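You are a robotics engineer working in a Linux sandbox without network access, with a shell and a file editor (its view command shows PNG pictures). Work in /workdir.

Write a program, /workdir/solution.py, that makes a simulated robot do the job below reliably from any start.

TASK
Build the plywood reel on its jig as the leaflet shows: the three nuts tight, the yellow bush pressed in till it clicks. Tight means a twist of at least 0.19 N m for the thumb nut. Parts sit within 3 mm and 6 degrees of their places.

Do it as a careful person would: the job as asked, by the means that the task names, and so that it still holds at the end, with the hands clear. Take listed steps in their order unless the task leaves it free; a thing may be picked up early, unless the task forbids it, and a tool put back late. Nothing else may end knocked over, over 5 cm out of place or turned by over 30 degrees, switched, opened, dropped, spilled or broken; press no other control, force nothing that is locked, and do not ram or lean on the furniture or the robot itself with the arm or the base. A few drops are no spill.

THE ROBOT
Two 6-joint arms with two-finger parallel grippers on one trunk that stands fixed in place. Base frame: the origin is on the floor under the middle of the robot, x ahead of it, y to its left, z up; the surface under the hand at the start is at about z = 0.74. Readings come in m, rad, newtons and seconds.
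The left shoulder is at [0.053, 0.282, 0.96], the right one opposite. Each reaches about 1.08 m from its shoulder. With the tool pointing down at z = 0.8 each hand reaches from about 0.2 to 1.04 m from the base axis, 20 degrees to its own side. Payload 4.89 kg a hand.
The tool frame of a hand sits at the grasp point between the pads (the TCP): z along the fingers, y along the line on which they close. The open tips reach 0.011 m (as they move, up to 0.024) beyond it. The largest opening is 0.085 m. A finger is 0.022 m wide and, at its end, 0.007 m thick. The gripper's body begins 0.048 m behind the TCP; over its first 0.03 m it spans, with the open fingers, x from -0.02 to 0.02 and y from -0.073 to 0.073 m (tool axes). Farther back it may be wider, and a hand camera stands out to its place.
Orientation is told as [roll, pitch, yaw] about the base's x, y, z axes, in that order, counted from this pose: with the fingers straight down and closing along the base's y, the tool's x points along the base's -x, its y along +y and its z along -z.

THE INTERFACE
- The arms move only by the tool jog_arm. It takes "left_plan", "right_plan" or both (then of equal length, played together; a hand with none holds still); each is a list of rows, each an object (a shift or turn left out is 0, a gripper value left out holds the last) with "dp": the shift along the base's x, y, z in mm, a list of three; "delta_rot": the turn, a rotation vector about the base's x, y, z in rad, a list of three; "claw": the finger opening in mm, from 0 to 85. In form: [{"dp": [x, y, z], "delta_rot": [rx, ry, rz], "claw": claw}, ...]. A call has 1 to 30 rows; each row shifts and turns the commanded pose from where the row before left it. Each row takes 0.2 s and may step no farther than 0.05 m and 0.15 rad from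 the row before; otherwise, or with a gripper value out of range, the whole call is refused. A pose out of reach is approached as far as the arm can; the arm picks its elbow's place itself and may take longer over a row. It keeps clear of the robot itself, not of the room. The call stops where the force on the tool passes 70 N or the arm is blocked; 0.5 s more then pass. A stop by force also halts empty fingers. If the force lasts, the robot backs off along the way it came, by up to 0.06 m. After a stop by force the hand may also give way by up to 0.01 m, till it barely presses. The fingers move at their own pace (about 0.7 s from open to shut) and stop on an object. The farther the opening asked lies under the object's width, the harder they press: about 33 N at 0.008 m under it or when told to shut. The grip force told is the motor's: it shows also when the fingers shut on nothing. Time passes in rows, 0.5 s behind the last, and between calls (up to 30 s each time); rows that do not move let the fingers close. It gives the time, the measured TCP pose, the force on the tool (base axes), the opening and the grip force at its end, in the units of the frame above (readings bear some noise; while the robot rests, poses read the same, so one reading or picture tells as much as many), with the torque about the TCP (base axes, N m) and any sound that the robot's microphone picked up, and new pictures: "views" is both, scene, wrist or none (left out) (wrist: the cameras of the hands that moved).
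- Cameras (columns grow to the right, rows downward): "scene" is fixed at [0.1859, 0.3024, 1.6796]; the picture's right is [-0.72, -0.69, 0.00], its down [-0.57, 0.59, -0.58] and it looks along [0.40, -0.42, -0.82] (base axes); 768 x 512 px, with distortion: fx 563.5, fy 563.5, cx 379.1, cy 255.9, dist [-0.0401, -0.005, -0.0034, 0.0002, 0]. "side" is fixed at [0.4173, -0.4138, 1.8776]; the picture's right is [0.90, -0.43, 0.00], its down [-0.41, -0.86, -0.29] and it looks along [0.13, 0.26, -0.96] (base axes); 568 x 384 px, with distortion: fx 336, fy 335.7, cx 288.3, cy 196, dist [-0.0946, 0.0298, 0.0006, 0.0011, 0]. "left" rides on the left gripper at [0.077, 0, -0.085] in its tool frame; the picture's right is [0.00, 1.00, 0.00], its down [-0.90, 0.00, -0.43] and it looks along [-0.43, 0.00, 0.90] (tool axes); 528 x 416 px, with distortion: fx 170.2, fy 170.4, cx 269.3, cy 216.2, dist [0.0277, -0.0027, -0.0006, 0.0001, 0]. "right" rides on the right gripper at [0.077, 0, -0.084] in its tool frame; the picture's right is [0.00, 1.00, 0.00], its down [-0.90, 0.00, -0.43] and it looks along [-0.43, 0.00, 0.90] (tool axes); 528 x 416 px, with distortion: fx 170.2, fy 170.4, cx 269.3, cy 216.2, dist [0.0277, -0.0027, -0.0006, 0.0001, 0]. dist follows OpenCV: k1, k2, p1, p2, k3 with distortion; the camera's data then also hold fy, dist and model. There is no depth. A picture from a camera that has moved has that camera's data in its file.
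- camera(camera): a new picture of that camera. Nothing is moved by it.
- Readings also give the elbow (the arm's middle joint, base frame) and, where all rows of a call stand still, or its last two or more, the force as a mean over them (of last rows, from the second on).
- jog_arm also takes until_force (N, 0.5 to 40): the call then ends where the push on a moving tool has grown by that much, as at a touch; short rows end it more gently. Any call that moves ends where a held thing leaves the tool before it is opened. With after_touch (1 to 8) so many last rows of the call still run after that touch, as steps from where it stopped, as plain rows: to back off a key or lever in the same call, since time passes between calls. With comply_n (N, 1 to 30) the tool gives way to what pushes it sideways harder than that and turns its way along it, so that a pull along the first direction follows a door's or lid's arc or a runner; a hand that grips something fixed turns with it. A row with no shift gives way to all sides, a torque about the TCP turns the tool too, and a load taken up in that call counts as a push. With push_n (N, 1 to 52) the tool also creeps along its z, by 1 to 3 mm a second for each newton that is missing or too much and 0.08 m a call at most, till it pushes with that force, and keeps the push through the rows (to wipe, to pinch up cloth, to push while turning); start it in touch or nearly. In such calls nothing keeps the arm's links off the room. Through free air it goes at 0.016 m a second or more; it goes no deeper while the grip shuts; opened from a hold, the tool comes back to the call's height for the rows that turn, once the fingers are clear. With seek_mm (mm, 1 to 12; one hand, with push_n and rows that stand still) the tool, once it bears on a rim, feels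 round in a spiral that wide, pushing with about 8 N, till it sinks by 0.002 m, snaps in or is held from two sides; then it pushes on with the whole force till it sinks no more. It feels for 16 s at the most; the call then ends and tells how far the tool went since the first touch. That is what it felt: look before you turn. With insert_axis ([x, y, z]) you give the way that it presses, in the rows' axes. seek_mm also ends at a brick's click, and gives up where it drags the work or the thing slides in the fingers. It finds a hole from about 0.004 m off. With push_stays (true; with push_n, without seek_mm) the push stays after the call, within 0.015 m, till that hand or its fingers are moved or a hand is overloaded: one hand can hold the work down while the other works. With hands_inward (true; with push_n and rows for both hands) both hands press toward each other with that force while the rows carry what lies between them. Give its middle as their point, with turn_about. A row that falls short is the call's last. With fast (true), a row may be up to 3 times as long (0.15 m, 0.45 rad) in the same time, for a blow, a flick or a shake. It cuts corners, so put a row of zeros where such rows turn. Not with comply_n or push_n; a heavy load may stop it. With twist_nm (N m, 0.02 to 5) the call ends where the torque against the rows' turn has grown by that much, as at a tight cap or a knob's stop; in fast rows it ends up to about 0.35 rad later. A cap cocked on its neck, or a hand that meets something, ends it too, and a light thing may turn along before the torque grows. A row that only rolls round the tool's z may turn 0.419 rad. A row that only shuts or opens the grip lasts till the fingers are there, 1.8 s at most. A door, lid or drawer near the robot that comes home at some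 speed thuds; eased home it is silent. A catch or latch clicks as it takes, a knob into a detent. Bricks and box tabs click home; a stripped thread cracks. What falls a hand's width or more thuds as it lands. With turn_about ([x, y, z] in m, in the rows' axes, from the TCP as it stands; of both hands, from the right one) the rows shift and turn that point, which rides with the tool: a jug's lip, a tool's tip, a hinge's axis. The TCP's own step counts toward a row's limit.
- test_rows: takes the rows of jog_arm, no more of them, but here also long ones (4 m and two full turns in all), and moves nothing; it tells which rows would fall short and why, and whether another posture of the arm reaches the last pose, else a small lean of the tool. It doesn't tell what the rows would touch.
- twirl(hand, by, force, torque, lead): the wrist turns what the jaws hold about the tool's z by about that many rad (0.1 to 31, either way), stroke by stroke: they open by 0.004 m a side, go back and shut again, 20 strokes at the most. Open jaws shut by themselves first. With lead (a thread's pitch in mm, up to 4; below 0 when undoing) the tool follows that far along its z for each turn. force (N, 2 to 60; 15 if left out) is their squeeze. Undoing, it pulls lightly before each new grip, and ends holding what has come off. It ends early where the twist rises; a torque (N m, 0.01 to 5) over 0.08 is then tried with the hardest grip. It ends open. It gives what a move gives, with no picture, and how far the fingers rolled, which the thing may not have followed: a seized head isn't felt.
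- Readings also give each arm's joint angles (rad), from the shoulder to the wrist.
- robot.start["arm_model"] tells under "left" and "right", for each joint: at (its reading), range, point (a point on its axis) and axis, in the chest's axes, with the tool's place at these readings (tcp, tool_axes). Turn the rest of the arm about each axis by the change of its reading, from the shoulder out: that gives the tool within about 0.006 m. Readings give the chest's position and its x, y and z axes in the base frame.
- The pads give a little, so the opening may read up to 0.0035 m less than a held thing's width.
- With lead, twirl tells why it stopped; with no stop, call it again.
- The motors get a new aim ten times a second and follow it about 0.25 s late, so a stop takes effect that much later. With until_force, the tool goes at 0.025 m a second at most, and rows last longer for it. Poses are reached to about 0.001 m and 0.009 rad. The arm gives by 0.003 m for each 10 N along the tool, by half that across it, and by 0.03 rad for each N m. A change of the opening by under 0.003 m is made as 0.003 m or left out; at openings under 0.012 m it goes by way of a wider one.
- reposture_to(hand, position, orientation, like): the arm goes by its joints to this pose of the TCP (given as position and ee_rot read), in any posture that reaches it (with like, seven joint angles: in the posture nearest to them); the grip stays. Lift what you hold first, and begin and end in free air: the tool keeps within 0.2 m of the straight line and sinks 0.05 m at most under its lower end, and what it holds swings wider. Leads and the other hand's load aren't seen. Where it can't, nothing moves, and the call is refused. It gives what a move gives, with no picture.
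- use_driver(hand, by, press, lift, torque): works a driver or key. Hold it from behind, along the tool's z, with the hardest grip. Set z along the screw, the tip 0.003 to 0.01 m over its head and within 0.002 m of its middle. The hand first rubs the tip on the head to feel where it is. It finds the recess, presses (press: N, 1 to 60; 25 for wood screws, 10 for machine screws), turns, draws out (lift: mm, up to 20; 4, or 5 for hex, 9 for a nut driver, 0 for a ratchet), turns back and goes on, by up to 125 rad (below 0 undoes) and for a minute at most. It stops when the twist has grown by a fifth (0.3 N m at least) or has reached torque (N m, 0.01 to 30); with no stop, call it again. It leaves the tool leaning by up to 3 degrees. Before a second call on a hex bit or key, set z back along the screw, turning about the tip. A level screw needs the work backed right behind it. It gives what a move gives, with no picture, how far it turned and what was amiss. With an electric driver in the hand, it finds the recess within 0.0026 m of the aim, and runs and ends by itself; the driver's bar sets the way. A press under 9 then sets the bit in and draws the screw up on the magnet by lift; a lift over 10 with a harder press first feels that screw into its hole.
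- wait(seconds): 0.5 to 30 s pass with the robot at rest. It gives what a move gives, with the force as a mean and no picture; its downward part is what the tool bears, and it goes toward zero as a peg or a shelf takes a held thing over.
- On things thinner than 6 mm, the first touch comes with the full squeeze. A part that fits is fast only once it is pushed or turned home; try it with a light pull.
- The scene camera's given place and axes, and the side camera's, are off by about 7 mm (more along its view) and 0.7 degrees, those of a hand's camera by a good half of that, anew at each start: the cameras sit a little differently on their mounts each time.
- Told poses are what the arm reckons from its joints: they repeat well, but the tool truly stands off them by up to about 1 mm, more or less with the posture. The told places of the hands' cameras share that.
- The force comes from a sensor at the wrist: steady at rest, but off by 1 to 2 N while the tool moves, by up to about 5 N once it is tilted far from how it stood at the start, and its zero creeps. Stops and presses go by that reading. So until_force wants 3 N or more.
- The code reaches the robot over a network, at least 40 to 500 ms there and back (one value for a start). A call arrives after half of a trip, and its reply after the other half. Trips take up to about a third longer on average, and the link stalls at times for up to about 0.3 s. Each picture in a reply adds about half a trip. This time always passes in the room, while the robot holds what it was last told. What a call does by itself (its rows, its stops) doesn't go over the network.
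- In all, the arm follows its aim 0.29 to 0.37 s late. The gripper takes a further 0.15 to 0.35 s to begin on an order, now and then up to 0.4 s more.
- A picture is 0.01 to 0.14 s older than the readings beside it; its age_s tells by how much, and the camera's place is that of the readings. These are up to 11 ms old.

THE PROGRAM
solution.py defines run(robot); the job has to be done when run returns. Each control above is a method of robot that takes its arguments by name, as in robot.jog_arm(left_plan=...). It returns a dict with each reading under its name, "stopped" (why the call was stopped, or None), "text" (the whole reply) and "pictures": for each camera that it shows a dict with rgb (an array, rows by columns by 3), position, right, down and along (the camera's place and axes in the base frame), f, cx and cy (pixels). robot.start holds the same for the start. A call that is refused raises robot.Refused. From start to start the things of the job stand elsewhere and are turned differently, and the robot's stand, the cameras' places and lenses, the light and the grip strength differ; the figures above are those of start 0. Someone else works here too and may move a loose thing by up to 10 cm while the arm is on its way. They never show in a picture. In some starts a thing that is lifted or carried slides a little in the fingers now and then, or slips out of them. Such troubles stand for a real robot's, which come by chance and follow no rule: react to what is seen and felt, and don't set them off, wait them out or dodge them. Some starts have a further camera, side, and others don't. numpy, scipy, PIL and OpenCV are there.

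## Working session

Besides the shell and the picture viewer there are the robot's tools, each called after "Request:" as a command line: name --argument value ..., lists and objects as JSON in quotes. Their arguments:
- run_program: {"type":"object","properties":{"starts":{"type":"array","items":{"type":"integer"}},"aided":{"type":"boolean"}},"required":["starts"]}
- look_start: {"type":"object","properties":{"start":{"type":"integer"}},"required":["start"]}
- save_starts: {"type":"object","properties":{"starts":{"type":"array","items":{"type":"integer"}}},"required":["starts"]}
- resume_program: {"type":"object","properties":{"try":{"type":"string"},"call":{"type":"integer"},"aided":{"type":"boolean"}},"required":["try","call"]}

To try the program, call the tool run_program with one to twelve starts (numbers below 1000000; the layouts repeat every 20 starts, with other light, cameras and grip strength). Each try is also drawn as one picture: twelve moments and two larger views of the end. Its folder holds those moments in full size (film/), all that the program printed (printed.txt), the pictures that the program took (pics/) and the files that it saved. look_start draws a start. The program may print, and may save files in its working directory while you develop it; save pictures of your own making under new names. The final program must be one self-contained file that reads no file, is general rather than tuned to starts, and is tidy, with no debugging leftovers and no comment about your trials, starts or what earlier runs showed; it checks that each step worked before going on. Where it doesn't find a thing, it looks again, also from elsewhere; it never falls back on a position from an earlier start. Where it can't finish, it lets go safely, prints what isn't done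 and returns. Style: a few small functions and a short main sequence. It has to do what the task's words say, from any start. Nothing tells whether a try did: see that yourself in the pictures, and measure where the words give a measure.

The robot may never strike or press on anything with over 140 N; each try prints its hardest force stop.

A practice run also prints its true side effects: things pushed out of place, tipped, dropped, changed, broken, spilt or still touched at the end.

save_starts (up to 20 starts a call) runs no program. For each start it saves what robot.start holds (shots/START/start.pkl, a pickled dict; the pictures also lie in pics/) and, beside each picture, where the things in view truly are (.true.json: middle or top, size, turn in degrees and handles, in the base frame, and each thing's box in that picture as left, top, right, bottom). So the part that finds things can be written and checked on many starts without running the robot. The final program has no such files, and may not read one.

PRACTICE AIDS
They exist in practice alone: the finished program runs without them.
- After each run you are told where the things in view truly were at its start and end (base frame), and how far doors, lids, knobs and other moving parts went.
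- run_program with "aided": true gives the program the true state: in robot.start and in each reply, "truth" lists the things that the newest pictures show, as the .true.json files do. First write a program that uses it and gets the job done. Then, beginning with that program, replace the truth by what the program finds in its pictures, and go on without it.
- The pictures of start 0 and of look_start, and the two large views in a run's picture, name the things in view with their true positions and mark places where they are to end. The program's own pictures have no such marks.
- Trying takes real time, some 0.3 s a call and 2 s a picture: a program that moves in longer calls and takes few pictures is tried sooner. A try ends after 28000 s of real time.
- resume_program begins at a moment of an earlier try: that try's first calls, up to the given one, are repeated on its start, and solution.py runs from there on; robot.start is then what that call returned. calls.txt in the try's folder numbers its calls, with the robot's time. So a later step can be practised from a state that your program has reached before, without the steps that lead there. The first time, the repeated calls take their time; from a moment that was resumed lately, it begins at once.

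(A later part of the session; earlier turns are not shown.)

```bash
cd /workdir && cat src/e_steps.py src/z_dev.py build.py tmp/off.py; ls runs
```

```text
# ---------------------------------------------------------------- picking and placing

# A part's place in the lower flange's frame.
Seat = namedtuple("Seat", "name shape place")
Plan = namedtuple("Plan", "hand grasp width goal")


def grasps(shape):
    """Tool poses in the part's frame, along its axis, from which it can be put into its seat."""
    yaws = (-90, 90) if shape is STAVE else range(-180, 180, 15)
    return [tool_pose(np.multiply(HANDLING[shape].point, MM), yaw * DEG) for yaw in yaws]


def standoff(shape):
    """How far back from its grasp the fingertips are clear above the part."""
    return shape.height - HANDLING[shape].point[2] * MM + 0.04


def cost(hand, tool, opening, points):
    """How awkward it is to work at this tool pose and to come to it along the tool's axis."""
    if not hand.reaches(tool) or not hand.reaches(backed(tool, 0.012)):
        return np.inf
    around = near(points, tool[:3, 3], 0.25)
    room = min(hand_gap(backed(tool, back), opening, around) for back in (0, 0.02, 0.04))
    if room < 1 * MM:
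        return np.inf
    return abs(lean_and_yaw(tool @ DOWN)[1]) + 3 * ramp(room, 10 * MM, 0) + norm(tool[:3, 3] - hand.shoulder)


def plan_mount(cell, part, goal):
    """The best hand, grasp and turn for taking a part straight to a goal; None if there is none."""
    shape, width, points = part.shape, HANDLING[part.shape].width, cell.obstacles(part)
    if part.pose[2, 2] < np.cos(12 * DEG):
        return None
    options = []
    for hand in cell.hands:
        picks = [(cost(hand, part.pose @ grasp, width + 14, points), grasp) for grasp in grasps(shape)]
        picks = sorted((pick for pick in picks if pick[0] < np.inf), key=lambda pick: pick[0])
        for first, grasp in picks[:None if shape.symmetry else 1]:
            for angle in np.arange(0, 2 * np.pi - 0.01, shape.symmetry or 15 * DEG):
                second = cost(hand, goal @ spin(angle) @ grasp, width + 10, points)
                options.append((first + second, Plan(hand, grasp, width, goal @ spin(angle))))
    total, plan = min(options, key=lambda option: option[0], default=(np.inf, None))
    return plan if total < np.inf else None


def confirm(part, views, slack):
    """Fits a part anew; it has to be about where it was thought to be."""
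    pose = refine(part.shape, part.pose, views, slack)
    quality = support(part.shape, pose, views)
    log("confirm", part.shape.name, inv(part.pose) @ pose, quality)  # dev
    if quality < 0.45:
        raise Retry(f"the {part.shape.name} is not where it was")
    part.pose = pose


def pick(cell, part, plan):
    hand, shape = plan.hand, part.shape
    cell.travel(hand, backed(part.pose @ plan.grasp, standoff(shape)), plan.width + 14)
    confirm(part, [hand.look()], (4, 4, 1.5, 0.3, 0.3, 3 if shape.symmetry else 0.01))
    hand.move(backed(part.pose @ plan.grasp, standoff(shape) - 0.008))
    if hand.move(part.pose @ plan.grasp, touch=8):
        raise Retry(f"the fingers met something on their way to the {shape.name}")
    confirm(part, [hand.look()], (2, 2, 1, 0.3, 0.3, 2 if shape.symmetry else 0.01))
    hand.claw(0)
    log("gripped", shape.name, hand.side, hand.opening, inv(plan.grasp) @ inv(part.pose) @ hand.pose)  # dev
    if abs(hand.opening - plan.width) > 3.5:
        raise Retry(f"the {shape.name} is not in the fingers as it should be")
    slip = (inv(plan.grasp) @ inv(part.pose) @ hand.pose)[:3, 3]
    hand.part, hand.grasp = part, plan.grasp @ frame(slip * [1, 0, 1])


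def measure_grasp(hand, view):
    """Finds how the part sits in the fingers, where it can slide and tip between the pads."""
    part, shape = hand.part, hand.part.shape
    slack = (3, 0.3, 3, 0.2, 3, 3 if shape is UPPER else 0.3)
    fits = [refine(shape, part.pose, [view], slack, view.tool)]
    if support(shape, fits[0], [view]) < 0.6:
        guesses = [view.tool @ frame((x * MM, 0, z * MM), (0, tip * DEG, 0)) @ inv(hand.grasp)
                   for x, z, tip in grid(range(-6, 7, 3), range(-3, 13, 3), range(-15, 16, 3))]
        guesses.sort(key=lambda pose: -support(shape, pose, [view], 2.5))
        fits += [refine(shape, pose, [view], slack, view.tool) for pose in guesses[:5]]
    pose = best_of(shape, fits, [view], 1)
    log("in hand", shape.name, inv(view.tool) @ pose @ hand.grasp, support(shape, pose, [view]), len(fits))  # dev
    part.pose, hand.grasp = pose, inv(pose) @ view.tool


def align(hand, pose):
    """Brings the held part to a pose as exactly as the joints allow."""
    for _ in range(3):
        hand.move(pose @ hand.grasp)
        hand.look()
        miss = (inv(pose) @ hand.part.pose @ frame(hand.part.shape.middle * [1, 1, 0]))[:2, 3] - hand.part.shape.middle[:2]
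        log("align", miss / MM)  # dev
        if norm(miss) < 0.4 * MM:
            break


def height_over(part, pose):
    return part.middle[2] - apply(pose, part.shape.middle)[2]


def insert(cell, hand, place):
    """Carries the held part to its place on the jig and lowers it in, feeling for the way where it bears."""
    part, shape = hand.part, hand.part.shape
    depth = HANDLING[shape].depth * MM
    outside = frame((0.015 if shape is STAVE else 0, 0, 0))
    cell.travel(hand, raised(cell.jig @ place @ outside, depth + 0.014) @ hand.grasp)
    view = hand.look()
    measure_grasp(hand, view)
    if shape in (TUBE, STAVE):
        jig = refine(LOWER, cell.jig, [view], (1, 1, 0.01, 0.01, 0.01, 0.3), reaches=(2, 1.5))
        log("jig moved", inv(cell.jig) @ jig, support(LOWER, jig, [view]))  # dev
        cell.jig = jig
    goal = cell.jig @ place
    hand.move(raised(goal @ outside, depth + 0.008) @ hand.grasp)
    align(hand, raised(goal, depth + 0.004))
    for _ in range(3):
        stopped = hand.move(raised(hand.pose, -height_over(part, goal) - 0.5 * MM), touch=6)
        log("lowered", stopped, height_over(part, goal) / MM, hand.reply[hand.side + "_wrist_force"])  # dev
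        if height_over(part, goal) < 3.5 * MM or shape is BUSH:
            break
        hand.jog([{}, {}], push_n=12, seek_mm=3)
        log("sought", hand.reply["stopped"], height_over(part, goal) / MM, inv(goal) @ part.pose)  # dev
        if height_over(part, goal) < 2.5 * MM:
            break


def release(hand, width):
    hand.part = None
    hand.claw(width + 12)


def mount(cell, seat):
    """Takes a loose part to its seat and sees that it sits there."""
    loose = [part for part in cell.parts if part.shape is seat.shape and not part.seat]
    if not loose:
        raise GiveUp(f"a {seat.shape.name} is not found")
    for part in sorted(loose, key=lambda part: norm(part.middle - cell.jig[:3, 3])):
        plan = plan_mount(cell, part, cell.jig @ seat.place)
        if plan:
            break
    else:
        raise GiveUp(f"no {seat.shape.name} can be taken to its place")
    hand, place = plan.hand, inv(cell.jig) @ plan.goal
    pick(cell, part, plan)
    insert(cell, hand, place)
    if seat.shape is BUSH:
        hand.jog([{}] * 15, push_n=45)
        log("pressed", hand.reply["text"], height_over(part, cell.jig @ place) / MM)  # dev
    release(hand, plan.width)
    hand.move(backed(hand.pose, standoff(seat.shape)))
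    part.pose = cell.jig @ place
    confirm(part, [hand.look()], (1, 1, 3, 1, 1, 1 if seat.shape.symmetry else 0.01))
    part.seat = seat


def seats():
    staves = [Seat("stave", STAVE, raised(POCKETS[k], 6 * MM)) for k in (5, 4, 0, 3, 1, 2)]
    nuts = [Seat("nut", NUT, frame(polar(STUD_CIRCLE * MM, k * 120 * DEG, 124 * MM))) for k in range(3)]
    return [Seat("tube", TUBE, frame((0, 0, 6.5 * MM))), *staves, Seat("upper flange", UPPER, frame((0, 0, 0.1))),
            *nuts, Seat("bush", BUSH, frame((0, 0, 123 * MM)))]


def run(robot):
    cell = Cell(robot)
    cell.set_up()
    for seat in seats():
        for attempt in range(3):
            try:
                mount(cell, seat)
                break
            except Retry as reason:
                log("RETRY", reason)  # dev
                for hand in cell.hands:
                    if hand.opening < 80:
                        release(hand, hand.opening)
                        hand.move(backed(hand.pose, 0.05))
                cell.take_stock(cell.survey())
    for hand in cell.hands:
        cell.travel(hand, hand.home, 85)


# ---------------------------------------------------------------- dev
import pickle, traceback, time as _time
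_LOG, _CALLS, _NOW = [], [], [0.0]
def _fmt(x):
    if isinstance(x, np.ndarray) and x.shape == (4, 4):
        return "<%s|%s>" % (" ".join("%.1f" % v for v in x[:3, 3] * 1000), " ".join("%.1f" % v for v in rotvec(x) / DEG))
    if isinstance(x, np.ndarray):
        return "[" + " ".join("%.3f" % v if abs(x).max() < 1.2 and len(x) == 3 else "%.1f" % v for v in x) + "]"
    if isinstance(x, (list, tuple)):
        return "(" + " ".join(map(_fmt, x)) + ")"
    if isinstance(x, (float, np.floating)):
        return "%.2f" % x
    return str(x)
def log(*a):
    _LOG.append("#%d t%.0f " % (len(_CALLS), _NOW[0]) + " ".join(map(_fmt, a)))
    with open("log.txt", "a") as f: f.write(_LOG[-1] + "\n")
class _Spy:
    def __init__(s, robot): s.r, s.start, s.Refused = robot, robot.start, robot.Refused
    def __getattr__(s, name):
        def call(**kw):
            rep = getattr(s.r, name)(**kw)
            slim = {k: v for k, v in rep.items() if k != "pictures"}
            slim["pictures"] = {c: {k: v for k, v in p.items() if k != "rgb"} for c, p in (rep.get("pictures") or {}).items()}
            _CALLS.append((name, kw, slim)); _NOW[0] = rep.get("time", _NOW[0])
            return rep
        return call
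_run, _Cell, _CELL = run, Cell, []
class Cell(_Cell):
    def __init__(s, robot): _Cell.__init__(s, robot); _CELL.append(s)
def run(robot):
    t0 = _time.time()
    try:
        (_dev if "_dev" in globals() else _run)(_Spy(robot))
    except Exception:
        log("CRASH", traceback.format_exc()[-900:]); print(_LOG[-1][-300:])
    finally:
        c = _CELL[-1]
        state = dict(mounts={h.side: h.mount for h in c.hands}, lenses={h.side: h.lenses for h in c.hands}, jig=c.jig, ground=c.ground, fixtures=c.fixtures,
                     parts=[(p.shape.name, p.pose, p.seat and p.seat.name) for p in c.parts])
        pickle.dump(dict(calls=_CALLS, state=state), open("log.pkl", "wb"))
        print("retries", sum("RETRY" in l for l in _LOG), "real %.0f s" % (_time.time() - t0))
import sys, glob
final = 'final' in sys.argv
text = ''.join(open(f).read() for f in sorted(glob.glob('/workdir/src/[a-y]_*.py')))
if final:
    text = ''.join(l for l in text.splitlines(True) if not l.rstrip().endswith('# dev'))
else:
    text += open('/workdir/src/z_dev.py').read()
    for f in sys.argv[1:]: text += open(f).read()
compile(text, 'solution.py', 'exec')
open('/workdir/solution.py', 'w').write(text); print(len(text.splitlines()), 'lines')
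# offline helpers
import pickle, glob, time, sys
import numpy as np
np.set_printoptions(suppress=True,linewidth=200,precision=2)
for f in sorted(glob.glob('/workdir/src/[a-y]_*.py')): exec(compile(open(f).read(),f,'exec'))
class FH:
    def __init__(s): s.mount=np.eye(4)
def toolpose(rep,side):
    p=np.eye(4); p[:3,:3]=Rotation.from_euler('xyz',rep[side+'_ee_rot']).as_matrix()@np.diag([-1.,1,-1]); p[:3,3]=rep[side+'_position']; return p
def mkview(rep,side,H):
    h=H[side]; h.pose=toolpose(rep,side); h.opening=rep[side+'_opening']*1000
    p=rep['pictures'][side]; told=frame(p['position'],Rotation.from_matrix(np.column_stack([p['right'],p['down'],p['along']])).as_rotvec())
    return View(p,told,h)
def load(s):
    lg=pickle.load(open(f'/workdir/runs/009_start{s}/log.pkl','rb')); H={'left':FH(),'right':FH()}
    T={}
    for _,_,r in lg:
        for t in r['truth']:
            if not any(np.allclose(t['centre'],u['centre'],atol=.003) for u in T.get(t['name'],[])): T.setdefault(t['name'],[]).append(t)
    return [(tag,side,mkview(r,side,H)) for tag,side,r in lg],H,T
def six(p): return np.r_[p[:3,3]*1000,rotvec(p)/DEG]
def draw(view,items,z=3,crop=None,reach=1.5,fingers=False):
    im=cv2.resize(view.picture['rgb'][...,::-1].copy(),None,fx=z,fy=z,interpolation=cv2.INTER_CUBIC)
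    allp=[]
    for shape,pose in items:
        shown,n,found,shift,cl=view.edges(shape,pose,reach)
        px=view.project(apply(pose,shape.point[shown])); allp.append(px)
        for p,s,c in zip(px,shift,cl):
            cv2.circle(im,tuple(np.round(((p+.5)*z-.5)*16).astype(int)),16,(0,255,0) if c>.2 and abs(s)<1 else (0,0,255),-1,cv2.LINE_AA,4)
    if fingers:
        for b in view.fingers:
            c=grid(*b.T); px=view.project(apply(view.tool,c))
            cv2.polylines(im,[cv2.convexHull(((px+.5)*z).astype(np.int32))],True,(255,255,0),1)
    if crop:
        a=np.vstack(allp)
        if len(a)==0: return np.zeros((crop,crop,3),np.uint8)
        c=(a.min(0)+a.max(0))/2*z; h=max((a.max(0)-a.min(0)).max()*z/2+8*z,20*z)
        im=cv2.resize(cv2.getRectSubPix(im,(int(2*h),int(2*h)),tuple(map(float,c))),(crop,crop),interpolation=cv2.INTER_AREA)
    return im
def sheet(ims,cols,out='/workdir/tmp/m.png'):
    ims=list(ims)
    while len(ims)%cols: ims.append(np.zeros_like(ims[0]))
    cv2.imwrite(out,np.vstack([np.hstack(ims[i:i+cols]) for i in range(0,len(ims),cols)]))
def calibrate_off(V,H,T):
    j=T['lower reel flange'][0]['centre']; out={}
    for side in H:
        vs=[v for t,s,v in V if t=='cal' and s==side]
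        p=frame([j[0]+.004,j[1]-.003,.75])
        p=refine(LOWER,p,vs,(10,10,1,.05,.05,.5),reaches=(12,8,5,3,2),hand=H[side])
        out[side]=refine(LOWER,p,vs,(10,10,1,.05,.05,2),reaches=(2,1.5,1.5),hand=H[side])
    return out
def calibrate_off(V,H,T):
    j=T['lower reel flange'][0]['centre']; out={}
    for side in H:
        vs=[v for t,s,v in V if t in('cal','survey') and s==side]
        p=frame([j[0]+.004,j[1]-.003,.75])
        p=refine(LOWER,p,vs,(10,10,1,.05,.05,.5),reaches=(12,8,5,3,2),hand=H[side])
        out[side]=refine(LOWER,p,vs,(10,10,1,.05,.05,2),reaches=(2,1.5,1.5),hand=H[side])
    return out
def wallmiss(shape,pose,views,reach=2):
    """per sample: how far (mm) the real edge lies outward along the wall normal"""
    rows=[]
    for v in views:
        shown,n,found,shift,cl=v.edges(shape,pose,reach)
        P=apply(pose,shape.point[shown]); W=shape.wall[shown]@pose[:3,:3].T
        g=((v.project(P+1e-4*W)-v.project(P))*n).sum(1)*10
        gz=((v.project(P+1e-4*pose[:3,2])-v.project(P))*n).sum(1)*10
        ok=(cl>.3)&(abs(g)>.3)
        rows.append(np.c_[shown,shift,g,gz][ok])
    return np.vstack(rows)
def groups(shape,rows,minn=15):
    i=rows[:,0].astype(int); r=np.hypot(*shape.point[i,:2].T)*1000; z=shape.point[i,2]*1000
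    radial=abs((shape.wall[i,:2]*shape.point[i,:2]).sum(1))/(r/1000)>.9999
    key=[('sm',round(a,1),0) if shape.smooth[k] else (('arc' if abs(shape.face[k,2])>.5 else 'v'),round(a,1),round(b,1) if abs(shape.face[k,2])>.5 else 0) if c else ('other',round(a/20)*20,round(b,1) if abs(shape.face[k,2])>.5 else -1) for k,a,b,c in zip(i,r,z,radial)]
    for k in sorted(set(key)):
        m=np.array([q==k for q in key])
        if m.sum()<minn: continue
        A=rows[m][:,2:4]; y=rows[m][:,1]; w=np.ones(len(y))
        for _ in range(8):
            x=np.linalg.solve((A.T*w)@A+np.eye(2)*.3,(A.T*w)@y); w=1/(1+((y-A@x)/.3)**2)
        print('   ',k,m.sum(),'dr(med) %.2f'%np.median(y/A[:,0]),'dr,dz',x)

exec(open('/workdir/src/z_dev.py').read().split('def log')[0])
def log(*a): print(" ".join(map(_fmt,a)))
SH={s.name:s for s in (LOWER,UPPER,STAVE,TUBE,NUT,BUSH)}
class Run:
    def __init__(s,name):
        s.dir='/workdir/runs/'+name; d=pickle.load(open(s.dir+'/log.pkl','rb')); s.calls=d['calls']; s.state=d['state']; s.H={k:FH() for k in ('left','right')}
        for k in s.H: s.H[k].mount=s.state['mounts'][k]; s.H[k].side=k
        s.pics=[i+1 for i,c in enumerate(s.calls) if c[2]['pictures']]
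        import os; s.files=sorted(f for f in os.listdir(s.dir+'/pics') if f.endswith(('left.png','right.png')) and not f.startswith('000'))
        s.files.sort(key=lambda f:int(f.split('_')[0])); s.files=s.files[-len(s.pics):]
    def view(s,n):
        n=max(k for k in s.pics if k<=n); rep=s.calls[n-1][2]; side=list(rep['pictures'])[0]; p=dict(rep['pictures'][side])
        p['rgb']=cv2.imread(s.dir+'/pics/'+s.files[s.pics.index(n)])[...,::-1].copy()
        told=frame(p['position'],Rotation.from_matrix(np.column_stack([p['right'],p['down'],p['along']])).as_rotvec())
        h=s.H[side]; lens=np.mean(s.state['lenses'][side],0); h.pose=told@inv(frame(lens[:3,3],rotvec(lens))); h.opening=rep[side+'_opening']*1000
        return View(p,told,h)
    def views(s,a,b): return [s.view(n) for n in s.pics if a<=n<=b]
    def img(s,n,box=(134,110,404,380),size=400):
        im=s.view(n).picture['rgb'][...,::-1]
        if box: im=im[box[1]:box[3],box[0]:box[2]]
        im=cv2.resize(im,(size,int(size*im.shape[0]/im.shape[1])),interpolation=cv2.INTER_CUBIC); cv2.putText(im,s.dir[-7:]+' #%d'%n,(4,16),0,.55,(0,0,255),1); return im
002_start1
003_start0
004_start0
005_start0
006_start0
007_start0
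008_start0
009_start21
009_start22
009_start25
009_start27
009_start33
009_start35
010_start42
010_start45
010_start55
```

```bash
cd /workdir && cut -c1-220 runs/010_start45/log.txt | sed -n 1,200p
```

```text
#26 t42 jig ((1.24 <724.0 -52.0 0.0|0.0 0.0 0.0>))
#26 t42 leaflet 1.62 <976.0 -43.0 0.0|0.0 0.0 -10.0>
#37 t72 calibrated right <4.4 2.9 -0.6|-0.1 0.1 -0.4> <725.1 -50.4 750.0|-0.0 -0.0 0.1> 0.94
#50 t104 calibrated left <-3.2 1.0 0.5|-0.0 0.1 -0.2> <724.6 -50.3 750.0|0.0 -0.0 -0.0> 0.94
#50 t104 leaflet 1.64 <979.0 -40.0 0.0|0.0 0.0 -10.0>
#50 t104 found tube ((0.75 0.48 [0.554 -0.060 0.788]) (0.08 0.24 [1.138 0.543 0.786]) (0.10 0.19 [1.106 -0.545 0.791]) (0.16 0.18 [0.907 -0.234 0.787]) (0.13 0.17 [0.710 -0.689 0.793]) (0.13 0.17 [0.715 -0.649 0.788]))
#50 t104 found stave ((0.81 0.36 [0.735 0.295 0.795]) (0.85 0.34 [0.735 0.195 0.795]) (0.82 0.32 [0.673 0.295 0.795]) (0.85 0.31 [0.796 0.195 0.795]) (0.83 0.31 [0.672 0.194 0.795]) (0.89 0.30 [0.797 0.295 0.795]) (0.49 
#50 t104 found upper flange ((0.91 0.52 [0.744 -0.324 0.758]) (0.55 0.45 [0.725 -0.050 0.762]) (0.15 0.19 [0.740 0.007 0.754]) (0.18 0.19 [0.785 -0.063 0.752]) (0.18 0.19 [0.784 -0.038 0.751]) (0.15 0.18 [0.709 0.006 0.7
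#50 t104 found nut ((0.85 0.63 [0.560 -0.175 0.749]) (0.87 0.61 [0.562 -0.468 0.749]) (0.81 0.59 [0.565 -0.262 0.749]) (0.36 0.29 [0.726 0.423 0.752]) (0.33 0.26 [0.725 0.412 0.754]) (0.21 0.10 [0.839 -0.263 0.752]) (0.1
#50 t104 found bush ((0.87 0.47 [0.721 0.418 0.752]))
#55 t138 confirm tube <0.9 0.4 1.3|-0.0 -0.1 -0.0> 0.64
#58 t143 confirm tube <-0.7 0.1 0.5|-0.1 -0.0 0.0> 0.57
#59 t145 gripped tube right 32.00 <-0.7 -0.1 0.3|0.0 -0.1 0.0>
#63 t150 in hand tube <-0.3 0.0 0.3|-0.0 -0.1 -0.0> 0.76 1
#63 t150 jig moved <0.7 -0.0 0.0|-0.0 -0.0 0.0> 0.81
#66 t153 align [0.2 0.3]
#67 t154 lowered True 3.78 (0.30 -0.20 0.80)
#68 t172 sought None -1.82 <0.3 -0.2 -1.8|0.5 -0.0 -0.8>
#71 t176 confirm tube <0.4 -0.6 -0.2|0.4 -0.1 -0.0> 0.64
#76 t189 confirm stave <0.4 0.0 -0.1|0.1 -0.0 0.0> 0.83
#79 t194 confirm stave <-0.2 -0.1 0.4|0.1 0.2 0.1> 0.75
#80 t195 gripped stave left 11.20 <0.1 0.2 0.2|0.2 -0.3 0.0>
#84 t203 in hand stave <0.4 -0.2 -0.5|-0.0 -0.0 -0.1> 0.72 1
#84 t203 jig moved <-0.7 -0.6 0.0|0.0 0.0 -0.1> 0.72
#87 t206 align [-0.4 0.9]
#89 t208 align [-0.4 -0.5]
#91 t210 align [0.3 0.3]
#92 t211 lowered False 0.13 (-0.40 0.40 2.10)
#95 t215 confirm stave <-0.1 -0.1 -0.1|-0.0 -0.1 0.2> 0.73
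#99 t222 confirm stave <0.7 0.1 0.0|0.1 -0.0 0.1> 0.83
#102 t226 confirm stave <-0.1 -0.3 0.3|0.0 0.1 0.0> 0.75
#103 t228 gripped stave left 11.20 <-0.3 0.6 0.5|-0.1 0.2 -0.0>
#107 t236 in hand stave <0.0 -0.3 -0.3|-0.0 -0.8 -0.1> 0.73 1
#107 t236 jig moved <0.2 0.4 0.0|0.0 0.0 -0.0> 0.62
#110 t240 align [0.2 -1.5]
#112 t242 align [0.1 0.4]
#113 t243 lowered False 0.34 (-0.10 1.00 1.90)
#116 t247 confirm stave <-0.0 0.4 -0.9|0.3 -0.0 -0.0> 0.80
#119 t252 confirm stave <0.3 0.2 -0.0|-0.1 0.0 -0.1> 0.84
#122 t257 confirm stave <-0.3 -0.4 0.4|-0.1 0.2 0.1> 0.71
#123 t258 gripped stave left 11.20 <0.3 -0.5 -0.0|-0.1 0.3 0.1>
#127 t265 in hand stave <0.1 0.2 -0.2|0.1 -0.4 0.1> 0.82 1
#127 t265 jig moved <0.2 -0.5 -0.0|-0.0 -0.0 0.1> 0.65
#130 t268 align [-0.8 0.3]
#132 t270 align [0.1 -0.2]
#133 t271 lowered False -0.37 (0.50 0.80 0.50)
#136 t275 confirm stave <-0.4 -0.5 -0.7|-0.5 0.0 0.1> 0.77
#139 t282 confirm stave <0.2 -0.3 0.1|0.0 0.1 0.0> 0.78
#142 t286 confirm stave <-0.2 0.1 0.6|0.0 0.1 0.0> 0.78
#143 t288 gripped stave left 11.20 <-0.1 0.0 0.5|0.1 0.2 0.2>
#147 t298 in hand stave <0.2 -0.2 0.1|-0.0 -0.2 -0.0> 0.60 6
#147 t298 jig moved <0.0 0.3 0.0|0.0 -0.0 -0.1> 0.58
#150 t302 align [-0.4 0.7]
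#152 t304 align [0.3 -0.5]
#154 t306 align [-0.1 -0.2]
#155 t308 lowered False -0.12 (0.30 0.40 -0.60)
#158 t311 confirm stave <0.2 0.3 0.3|0.5 0.2 -0.2> 0.72
#162 t317 confirm stave <-0.0 -0.1 0.2|-0.0 0.1 -0.1> 0.77
#165 t322 confirm stave <-0.0 0.2 0.4|0.0 0.2 -0.0> 0.67
#166 t324 gripped stave left 11.20 <-0.1 -0.3 0.5|-0.1 -0.0 0.1>
#170 t331 in hand stave <0.9 0.1 -1.2|0.1 0.1 -0.0> 0.70 1
#170 t331 jig moved <0.0 -0.5 -0.0|0.0 -0.0 0.1> 0.43
#173 t334 align [0.2 0.8]
#175 t336 align [-0.8 -0.4]
#177 t338 align [0.3 -0.2]
#178 t340 lowered False 0.57 (0.70 0.60 1.40)
#181 t344 confirm stave <-0.0 -0.4 0.2|-0.1 0.3 0.3> 0.78
#184 t349 confirm stave <0.0 0.1 0.5|-0.0 0.1 -0.1> 0.76
#187 t353 confirm stave <-0.3 0.1 1.0|0.0 0.3 0.1> 0.69
#188 t355 gripped stave left 11.20 <0.2 0.3 0.5|0.0 0.1 0.2>
#192 t365 in hand stave <0.2 0.2 0.3|0.1 -0.1 0.1> 0.72 1
#192 t365 jig moved <-0.1 0.3 -0.0|0.0 -0.0 0.1> 0.34
#195 t368 align [0.3 0.6]
#197 t370 align [0.3 0.5]
#199 t372 align [-0.2 -0.4]
#200 t373 lowered False -0.06 (-0.50 1.90 2.10)
#203 t377 confirm stave <-0.0 -0.6 0.1|0.3 0.4 0.4> 0.72
#208 t390 confirm upper flange <0.2 -1.6 0.3|-0.0 -0.0 -1.7> 0.03
#208 t390 RETRY the upper flange is not where it was
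#236 t439 found upper flange ((0.92 0.50 [0.727 -0.382 0.758]) (0.39 0.28 [0.725 -0.051 0.762]) (0.15 0.14 [0.735 0.010 0.760]) (0.15 0.12 [0.733 -0.116 0.755]))
#236 t439 found nut ((0.82 0.61 [0.560 -0.175 0.749]) (0.86 0.61 [0.565 -0.262 0.749]) (0.87 0.61 [0.562 -0.467 0.749]) (0.39 0.30 [0.726 0.423 0.752]) (0.19 0.09 [0.705 -0.113 0.747]) (0.23 0.09 [0.821 -0.323 0.755]) (0
#236 t439 found bush ((0.88 0.46 [0.721 0.418 0.752]))
#239 t453 confirm upper flange <-0.2 0.3 0.5|0.0 -0.0 -0.0> 0.84
#242 t457 confirm upper flange <0.0 -0.0 0.2|0.0 0.0 -0.0> 0.70
#243 t459 gripped upper flange right 35.80 <-0.2 -0.1 1.0|-0.1 0.0 -0.2>
#246 t464 in hand upper flange <0.1 0.0 0.3|0.0 -0.0 0.3> 0.70 1
#249 t467 align [0.2 -0.6]
#251 t469 align [-0.6 0.3]
#253 t471 align [-0.2 0.3]
#254 t474 lowered False -0.08 (-0.70 0.00 -3.00)
#257 t477 confirm upper flange <0.2 0.0 0.0|0.1 -0.6 0.1> 0.74
#260 t483 confirm nut <0.6 0.6 0.2|-0.0 -0.0 0.0> 0.83
#263 t486 confirm nut <-0.3 -0.3 0.3|-0.0 -0.0 0.0> 0.76
#264 t488 gripped nut right 25.00 <-0.2 -0.4 -0.2|-0.0 0.2 -0.2>
#267 t493 in hand nut <-0.8 0.0 0.9|0.0 0.9 -0.0> 0.60 6
#270 t497 align [0.7 0.5]
#272 t499 align [-0.6 0.3]
#274 t501 align [0.6 -0.5]
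#275 t502 lowered False -0.34 (-0.30 0.40 -0.30)
#278 t506 confirm nut <-0.4 0.2 -0.8|-0.3 -0.2 0.0> 0.55
#281 t512 confirm nut <0.9 0.1 -0.3|-0.0 -0.0 0.0> 0.84
#284 t516 confirm nut <-0.1 -0.1 0.4|-0.0 -0.0 -0.0> 0.72
#285 t518 gripped nut right 24.30 <0.5 -0.1 0.3|0.2 -0.0 -0.2>
#288 t523 in hand nut <1.5 0.1 -1.8|0.0 -0.3 0.0> 0.58 6
#291 t526 align [-0.5 0.1]
#293 t528 align [0.5 0.4]
#295 t530 align [0.5 0.0]
#296 t532 lowered False 0.29 (-0.60 0.60 2.10)
#299 t536 confirm nut <0.2 0.0 0.2|0.0 -0.1 0.0> 0.57
#302 t542 confirm nut <0.4 0.3 0.1|-0.0 -0.0 0.0> 0.86
#305 t546 confirm nut <-0.0 -0.3 0.5|-0.0 -0.0 0.0> 0.73
#306 t548 gripped nut right 24.30 <-0.1 0.5 0.4|-0.2 0.2 -0.2>
#309 t554 in hand nut <1.3 0.1 -1.4|0.0 -0.1 -0.0> 0.59 6
#312 t557 align [-0.3 0.9]
#314 t559 align [0.4 -0.6]
#316 t561 align [0.2 0.4]
#317 t563 lowered True 10.63 (-0.10 0.50 -0.70)
#318 t570 sought stopped in row 2 (right hand): it sank and bears again, or is held from two sides; the commanded pose is now the measured one 0.23 <0.3 1.5 0.2|-0.2 0.2 0.2>
#321 t573 confirm nut <0.2 1.4 1.1|-0.3 -0.3 0.0> 0.62
#326 t586 confirm bush <0.2 0.1 0.6|-0.0 -0.1 -0.0> 0.87
#329 t589 confirm bush <0.2 -0.0 -0.5|-0.0 -0.1 -0.0> 0.83
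#330 t592 gripped bush left 35.50 <-0.2 0.3 -0.6|-0.4 -0.1 0.1>
#334 t599 in hand bush <-0.6 -0.0 1.0|0.0 -2.4 0.0> 0.80 1
#337 t602 align [-0.4 0.5]
#339 t604 align [0.7 -0.2]
#341 t606 align [-0.6 -0.7]
#342 t608 lowered True 13.11 (0.70 1.10 0.70)
#343 t612 pressed time: 611.6
left_position: [0.7242, -0.0514, 0.8932]
left_ee_rot: [-0.002, 0.03, 0.007]
left_wrist_force: [-0.4, 3.0, 28.3]
left_mean force: [3.21, 3.16, 27.54]
left_moment: [-0.03, -0.07, 0.15]
left_opening: 0.0355
left_finger_force: 34.8
left_joint angles: [0.447, 0.885, 0.0, 0.922, 1.78, 1.557, 0.454]
left_elbow: [0.3542, 0.2711, 1.229]
right_position: [0.4203, -0.5501, 1.0607]
right_ee_rot: [-0.003, 0.004, 0.004]
right_wrist_force: [-0.6, 0.1, 0.1]
right_mean force: [-0.55, 0.14, 0.32]
right_moment: [-0.02, -0.06, 0.0]
right_opening: 0.0851
right_finger_force: 0.0
right_joint angles: [-0.7, -0.302, 0.0, 2.035, 1.731, 1.576, -0.703]
right_elbow: [-0.0319, -0.3329, 1.366]
left joints allow a turn about the tool's z of: [3.491, -2.618]
chest position: [-0.0006, 0.0001, 0.96]
chest axes: [[1.0, 0.0, 0.0007], [0.0, 1.0, -0.0001], [-0.0007, 0.0001, 1.0]] -19.89
#346 t616 confirm bush <0.3 -0.9 -0.7|0.2 -0.2 0.0> 0.28
#346 t616 RETRY the bush is not where it was
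#372 t660 found bush ()
#398 t707 found bush ()
#424 t754 found bush ()
#424 t754 CRASH Traceback (most recent call last):
  File "solution.py", line 905, in run
    (_dev if "_dev" in globals() else _run)(_Spy(robot))
    ~~~~~~~~~~~~~~~~~~~~~~~~~~~~~~~~~~~~~~~^^^^^^^^^^^^^
  File "solution.py", line 860, in run
    mount(cell, seat)
    ~~~~~^^^^^^^^^^^^
  File "solution.py", line 827, in mount
    raise GiveUp(f"a {seat.shape.name} is not found")
<run_path>.GiveUp: a bush is not found
```

```bash
cd /workdir && cut -c1-220 runs/010_start55/log.txt | sed -n 9,60p; echo; cut -c1-220 runs/010_start42/log.txt | sed -n 9,70p; ls runs/010_start45 runs/010_start45/film; sed -n 320,345p runs/010_start45/calls.txt | cut -c1-250
```

```text
#76 t162 found upper flange ((0.89 0.56 [0.840 -0.334 0.758]) (0.56 0.52 [0.774 -0.050 0.762]) (0.14 0.17 [0.734 -0.005 0.760]) (0.15 0.17 [0.786 0.007 0.757]) (0.11 0.11 [0.807 0.241 0.755]) (0.13 0.09 [0.803 -0.187 0.7
#76 t162 found nut ((0.86 0.39 [0.655 -0.358 0.750]) (0.82 0.38 [0.636 -0.272 0.750]) (0.31 0.31 [0.630 0.348 0.754]) (0.84 0.23 [0.599 -0.085 0.749]) (0.17 0.12 [0.944 -0.373 0.753]) (0.18 0.09 [0.878 -0.307 0.759]))
#76 t162 found bush ((0.87 0.25 [0.636 0.344 0.752]))
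#79 t191 confirm tube <0.8 -0.2 0.1|-0.1 0.1 0.0> 0.80
#82 t196 confirm tube <-0.0 -0.2 0.4|-0.2 0.0 0.0> 0.73
#83 t198 gripped tube left 32.10 <-0.3 -0.2 0.1|-0.4 0.3 -0.0>
#87 t203 in hand tube <1.0 0.3 -2.7|0.1 -3.5 0.0> 0.52 6
#87 t203 jig moved <0.4 0.2 0.0|0.0 0.0 0.0> 0.78
#90 t207 align [-0.5 -0.3]
#92 t209 align [0.1 0.8]
#94 t211 align [1.0 -1.3]
#95 t213 lowered True 7.91 (0.00 0.90 0.40)
#96 t230 sought None 7.21 <1.0 -1.9 7.2|-0.0 -0.7 1.2>
#97 t232 lowered True 7.30 (1.30 1.10 1.30)
#98 t249 sought None 6.41 <0.4 -3.1 6.4|-0.1 -0.1 -0.4>
#99 t250 lowered True 6.31 (0.90 0.90 1.30)
#100 t268 sought None 5.81 <1.6 -4.4 5.8|0.3 -0.6 0.2>
#103 t273 confirm tube <-1.9 1.0 -1.4|1.3 1.0 -0.0> 0.21
#103 t273 RETRY the tube is not where it was
#129 t322 found tube ((0.14 0.18 [0.722 -0.649 0.787]) (0.16 0.17 [0.721 -0.693 0.793]) (0.14 0.14 [0.680 -0.646 0.792]) (0.20 0.14 [0.907 0.246 0.789]) (0.13 0.13 [1.153 0.533 0.788]) (0.06 0.13 [1.027 0.573 0.790]))
#129 t322 found stave ((0.77 0.34 [0.723 0.295 0.795]) (0.77 0.33 [0.722 0.195 0.794]) (0.77 0.31 [0.846 0.195 0.795]) (0.82 0.31 [0.846 0.295 0.794]) (0.84 0.27 [0.784 0.195 0.794]) (0.84 0.27 [0.784 0.295 0.794]) (0.23
#129 t322 found upper flange ((0.91 0.52 [0.840 -0.333 0.758]) (0.54 0.37 [0.774 -0.051 0.763]) (0.13 0.14 [0.818 0.248 0.761]) (0.13 0.12 [0.722 -0.068 0.763]) (0.11 0.11 [0.716 -0.034 0.761]) (0.14 0.11 [0.789 0.007 0.
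#129 t322 found nut ((0.86 0.50 [0.655 -0.358 0.749]) (0.85 0.49 [0.599 -0.085 0.750]) (0.86 0.47 [0.635 -0.272 0.750]) (0.30 0.28 [0.639 0.349 0.753]) (0.31 0.28 [0.642 0.345 0.754]) (0.28 0.27 [0.630 0.348 0.753]) (0.1
#129 t322 found bush ((0.86 0.22 [0.636 0.344 0.752]))
#155 t382 found tube ((0.21 0.11 [0.843 0.179 0.785]) (0.21 0.11 [0.841 0.308 0.789]) (0.18 0.11 [0.922 0.248 0.788]) (0.12 0.11 [0.720 -0.696 0.788]) (0.19 0.10 [0.792 -0.050 0.794]) (0.07 0.09 [0.700 -0.670 0.788]))
#181 t433 found tube ((0.17 0.11 [0.843 0.180 0.787]) (0.21 0.11 [0.841 0.308 0.789]) (0.12 0.10 [0.720 -0.696 0.788]) (0.21 0.10 [0.818 -0.046 0.791]) (0.21 0.09 [0.792 -0.053 0.791]) (0.18 0.09 [0.922 0.248 0.788]))
#181 t433 CRASH Traceback (most recent call last):
  File "solution.py", line 905, in run
    (_dev if "_dev" in globals() else _run)(_Spy(robot))
    ~~~~~~~~~~~~~~~~~~~~~~~~~~~~~~~~~~~~~~~^^^^^^^^^^^^^
  File "solution.py", line 860, in run
    mount(cell, seat)
    ~~~~~^^^^^^^^^^^^
  File "solution.py", line 827, in mount
    raise GiveUp(f"a {seat.shape.name} is not found")
<run_path>.GiveUp: a tube is not found


#50 t125 found nut ((0.81 0.61 [0.508 -0.088 0.747]) (0.85 0.57 [0.625 -0.127 0.747]) (0.83 0.57 [0.548 -0.309 0.750]) (0.33 0.29 [0.810 0.416 0.751]) (0.25 0.23 [0.796 0.417 0.750]) (0.19 0.14 [0.822 -0.362 0.753]) (0.0
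#50 t125 found bush ((0.70 0.35 [0.803 0.413 0.752]))
#53 t153 confirm tube <0.3 0.5 1.0|-0.1 -0.0 0.0> 0.72
#56 t159 confirm tube <-0.2 -0.2 0.7|-0.0 -0.1 -0.0> 0.51
#57 t162 gripped tube left 31.60 <0.2 0.0 0.6|0.1 -0.1 0.2>
#61 t169 in hand tube <-0.5 0.3 0.3|0.1 -0.3 -0.0> 0.67 1
#61 t169 jig moved <0.2 0.1 0.0|-0.0 0.0 0.0> 0.79
#64 t173 align [-0.2 1.4]
#66 t176 align [-0.6 -1.1]
#68 t179 align [0.8 -0.0]
#69 t181 lowered True 3.36 (1.90 -0.10 -2.80)
#72 t186 confirm tube <-0.4 0.4 3.5|0.2 0.2 0.0> 0.61
#75 t192 confirm stave <0.3 -0.0 -0.2|0.0 -0.1 0.1> 0.75
#78 t198 confirm stave <-0.3 -0.1 1.0|0.2 0.1 0.1> 0.70
#79 t200 gripped stave left 11.30 <-0.6 0.3 1.1|0.2 0.1 0.4>
#83 t209 in hand stave <0.6 0.2 -0.8|0.0 -0.3 0.1> 0.70 1
#83 t209 jig moved <-0.5 0.1 0.0|0.0 0.0 -0.0> 0.71
#86 t213 align [0.3 -0.6]
#88 t216 align [-0.1 0.8]
#90 t219 align [-0.4 -0.1]
#91 t221 lowered False 0.56 (-0.10 -0.20 0.80)
#94 t226 confirm stave <-0.2 -0.1 -0.8|-0.1 -0.3 -0.1> 0.65
#98 t233 confirm stave <0.4 0.4 -0.1|0.0 0.0 0.0> 0.81
#101 t239 confirm stave <-0.2 -0.5 0.8|0.1 0.1 0.0> 0.72
#102 t241 gripped stave left 11.30 <-1.0 -0.0 0.5|0.4 0.2 0.3>
#106 t251 in hand stave <0.1 0.3 -0.2|0.0 -0.3 0.1> 0.71 1
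#106 t251 jig moved <0.5 0.4 0.0|0.0 0.0 -0.0> 0.56
#109 t255 align [-0.6 -1.0]
#111 t258 align [0.1 0.1]
#112 t260 lowered False 0.20 (1.40 0.40 -0.40)
#115 t265 confirm stave <0.8 0.2 -1.1|-0.2 -0.5 -0.2> 0.76
#118 t272 confirm stave <-0.2 -0.3 0.4|-0.0 0.2 -0.1> 0.80
#121 t278 confirm stave <0.1 -0.6 0.8|-0.0 0.3 0.2> 0.63
#122 t280 gripped stave left 11.30 <0.2 -0.5 0.5|-0.2 -0.3 0.3>
#126 t287 in hand stave <4.2 -0.1 -2.0|0.2 -0.3 -0.3> 0.78 1
#126 t287 jig moved <-0.1 -0.7 -0.0|-0.0 0.0 0.1> 0.65
#129 t291 align [0.1 -0.8]
#131 t294 align [-0.0 -0.2]
#132 t296 lowered True 7.20 (1.00 0.50 0.90)
#133 t301 sought stopped in row 2 (left hand): it sank and bears again, or is held from two sides; the commanded pose is now the measured one 1.69 <0.7 2.9 1.7|-0.3 0.0 -2.0>
#136 t306 confirm stave <0.4 -0.5 -0.5|-0.5 0.2 -0.3> 0.77
#139 t315 confirm stave <0.6 0.2 -0.3|0.1 -0.2 0.1> 0.78
#142 t320 confirm stave <-0.2 0.2 0.9|0.1 -0.0 -0.0> 0.63
#143 t322 gripped stave left 11.30 <0.1 -0.7 1.0|-0.3 0.3 -0.0>
#145 t327 RETRY the stave slipped out of the fingers
#171 t383 found stave ((0.79 0.34 [0.747 0.395 0.794]) (0.07 0.21 [1.028 -0.124 0.790]) (0.23 0.21 [1.024 -0.104 0.791]) (0.02 0.21 [1.024 -0.116 0.790]) (0.17 0.18 [0.575 0.020 0.790]) (0.11 0.18 [0.572 0.039 0.788]) (0
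#171 t383 found upper flange ((0.89 0.50 [0.729 -0.299 0.759]) (0.43 0.36 [0.675 0.049 0.762]) (0.13 0.14 [0.686 -0.009 0.756]) (0.13 0.13 [0.658 -0.005 0.757]) (0.16 0.13 [0.733 0.064 0.760]) (0.17 0.13 [0.734 0.037 0.7
#171 t383 found nut ((0.85 0.60 [0.508 -0.087 0.749]) (0.81 0.58 [0.625 -0.126 0.748]) (0.85 0.57 [0.548 -0.308 0.750]) (0.32 0.27 [0.809 0.417 0.750]) (0.16 0.25 [0.788 0.416 0.749]) (0.18 0.15 [0.822 -0.362 0.752]) (0.
#171 t383 found bush ((0.70 0.37 [0.803 0.413 0.752]))
#197 t448 found stave ((0.84 0.31 [0.746 0.395 0.794]) (0.52 0.16 [0.587 0.395 0.788]) (0.15 0.13 [0.802 -0.231 0.789]) (0.13 0.13 [0.719 0.434 0.789]) (0.16 0.11 [0.687 0.485 0.787]) (0.25 0.11 [0.881 0.132 0.792]) (0.2
#223 t507 found stave ((0.83 0.31 [0.747 0.395 0.794]) (0.51 0.17 [0.587 0.396 0.789]) (0.19 0.12 [0.711 0.428 0.789]) (0.19 0.12 [0.796 -0.221 0.790]) (0.47 0.11 [0.736 0.085 0.790]) (0.34 0.11 [0.745 0.020 0.793]) (0.1
#228 t526 confirm stave <0.1 1.2 -0.3|0.1 -0.0 -0.4> 0.75
#231 t531 confirm stave <0.1 0.2 1.0|0.2 0.0 -0.1> 0.61
#232 t533 gripped stave left 11.30 <-0.2 0.2 1.3|0.2 0.4 -0.0>
#236 t545 in hand stave <1.3 0.0 -1.1|-0.1 -0.7 0.1> 0.54 6
#236 t545 jig moved <0.5 0.5 0.0|0.0 -0.0 -0.1> 0.54
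#239 t550 align [-0.0 0.3]
#240 t552 lowered False 0.48 (-0.40 0.80 3.30)
#243 t556 confirm stave <0.0 0.7 0.1|0.3 0.1 -0.4> 0.59
#246 t563 confirm stave <-0.1 -0.7 0.0|-0.0 -0.0 0.6> 0.35
#246 t563 RETRY the stave is not where it was
#272 t617 found stave ((0.16 0.20 [1.036 -0.125 0.794]) (0.15 0.19 [0.574 0.024 0.790]) (0.06 0.18 [1.026 -0.123 0.790]) (0.11 0.18 [0.573 0.040 0.789]) (0.18 0.17 [0.722 0.465 0.790]) (0.14 0.17 [1.027 -0.103 0.789]) (0
runs/010_start45:
calls.txt
film
film.png
log.pkl
log.txt
pics
printed.txt
solution.py

runs/010_start45/film:
00_0s.png
01_22s.png
02_51s.png
03_94s.png
04_143s.png
05_193s.png
06_239s.png
07_296s.png
08_366s.png
09_502s.png
10_620s.png
11_754s.png
320 572.2 s jog_arm
321 573.2 s jog_arm
322 575.1 s jog_arm
323 579.1 s jog_arm
324 581.9 s jog_arm
325 584.9 s jog_arm
326 585.9 s jog_arm
327 586.9 s jog_arm
328 588.4 s jog_arm
329 589.4 s jog_arm
330 591.7 s jog_arm
331 593.6 s jog_arm
332 597.4 s jog_arm
333 598.4 s jog_arm
334 599.4 s jog_arm
335 600.4 s jog_arm
336 601.4 s jog_arm
337 602.3 s jog_arm
338 603.5 s jog_arm
339 604.4 s jog_arm
340 605.5 s jog_arm
341 606.4 s jog_arm
342 607.8 s jog_arm
343 611.6 s jog_arm
344 614.0 s jog_arm
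345 614.9 s jog_arm
```

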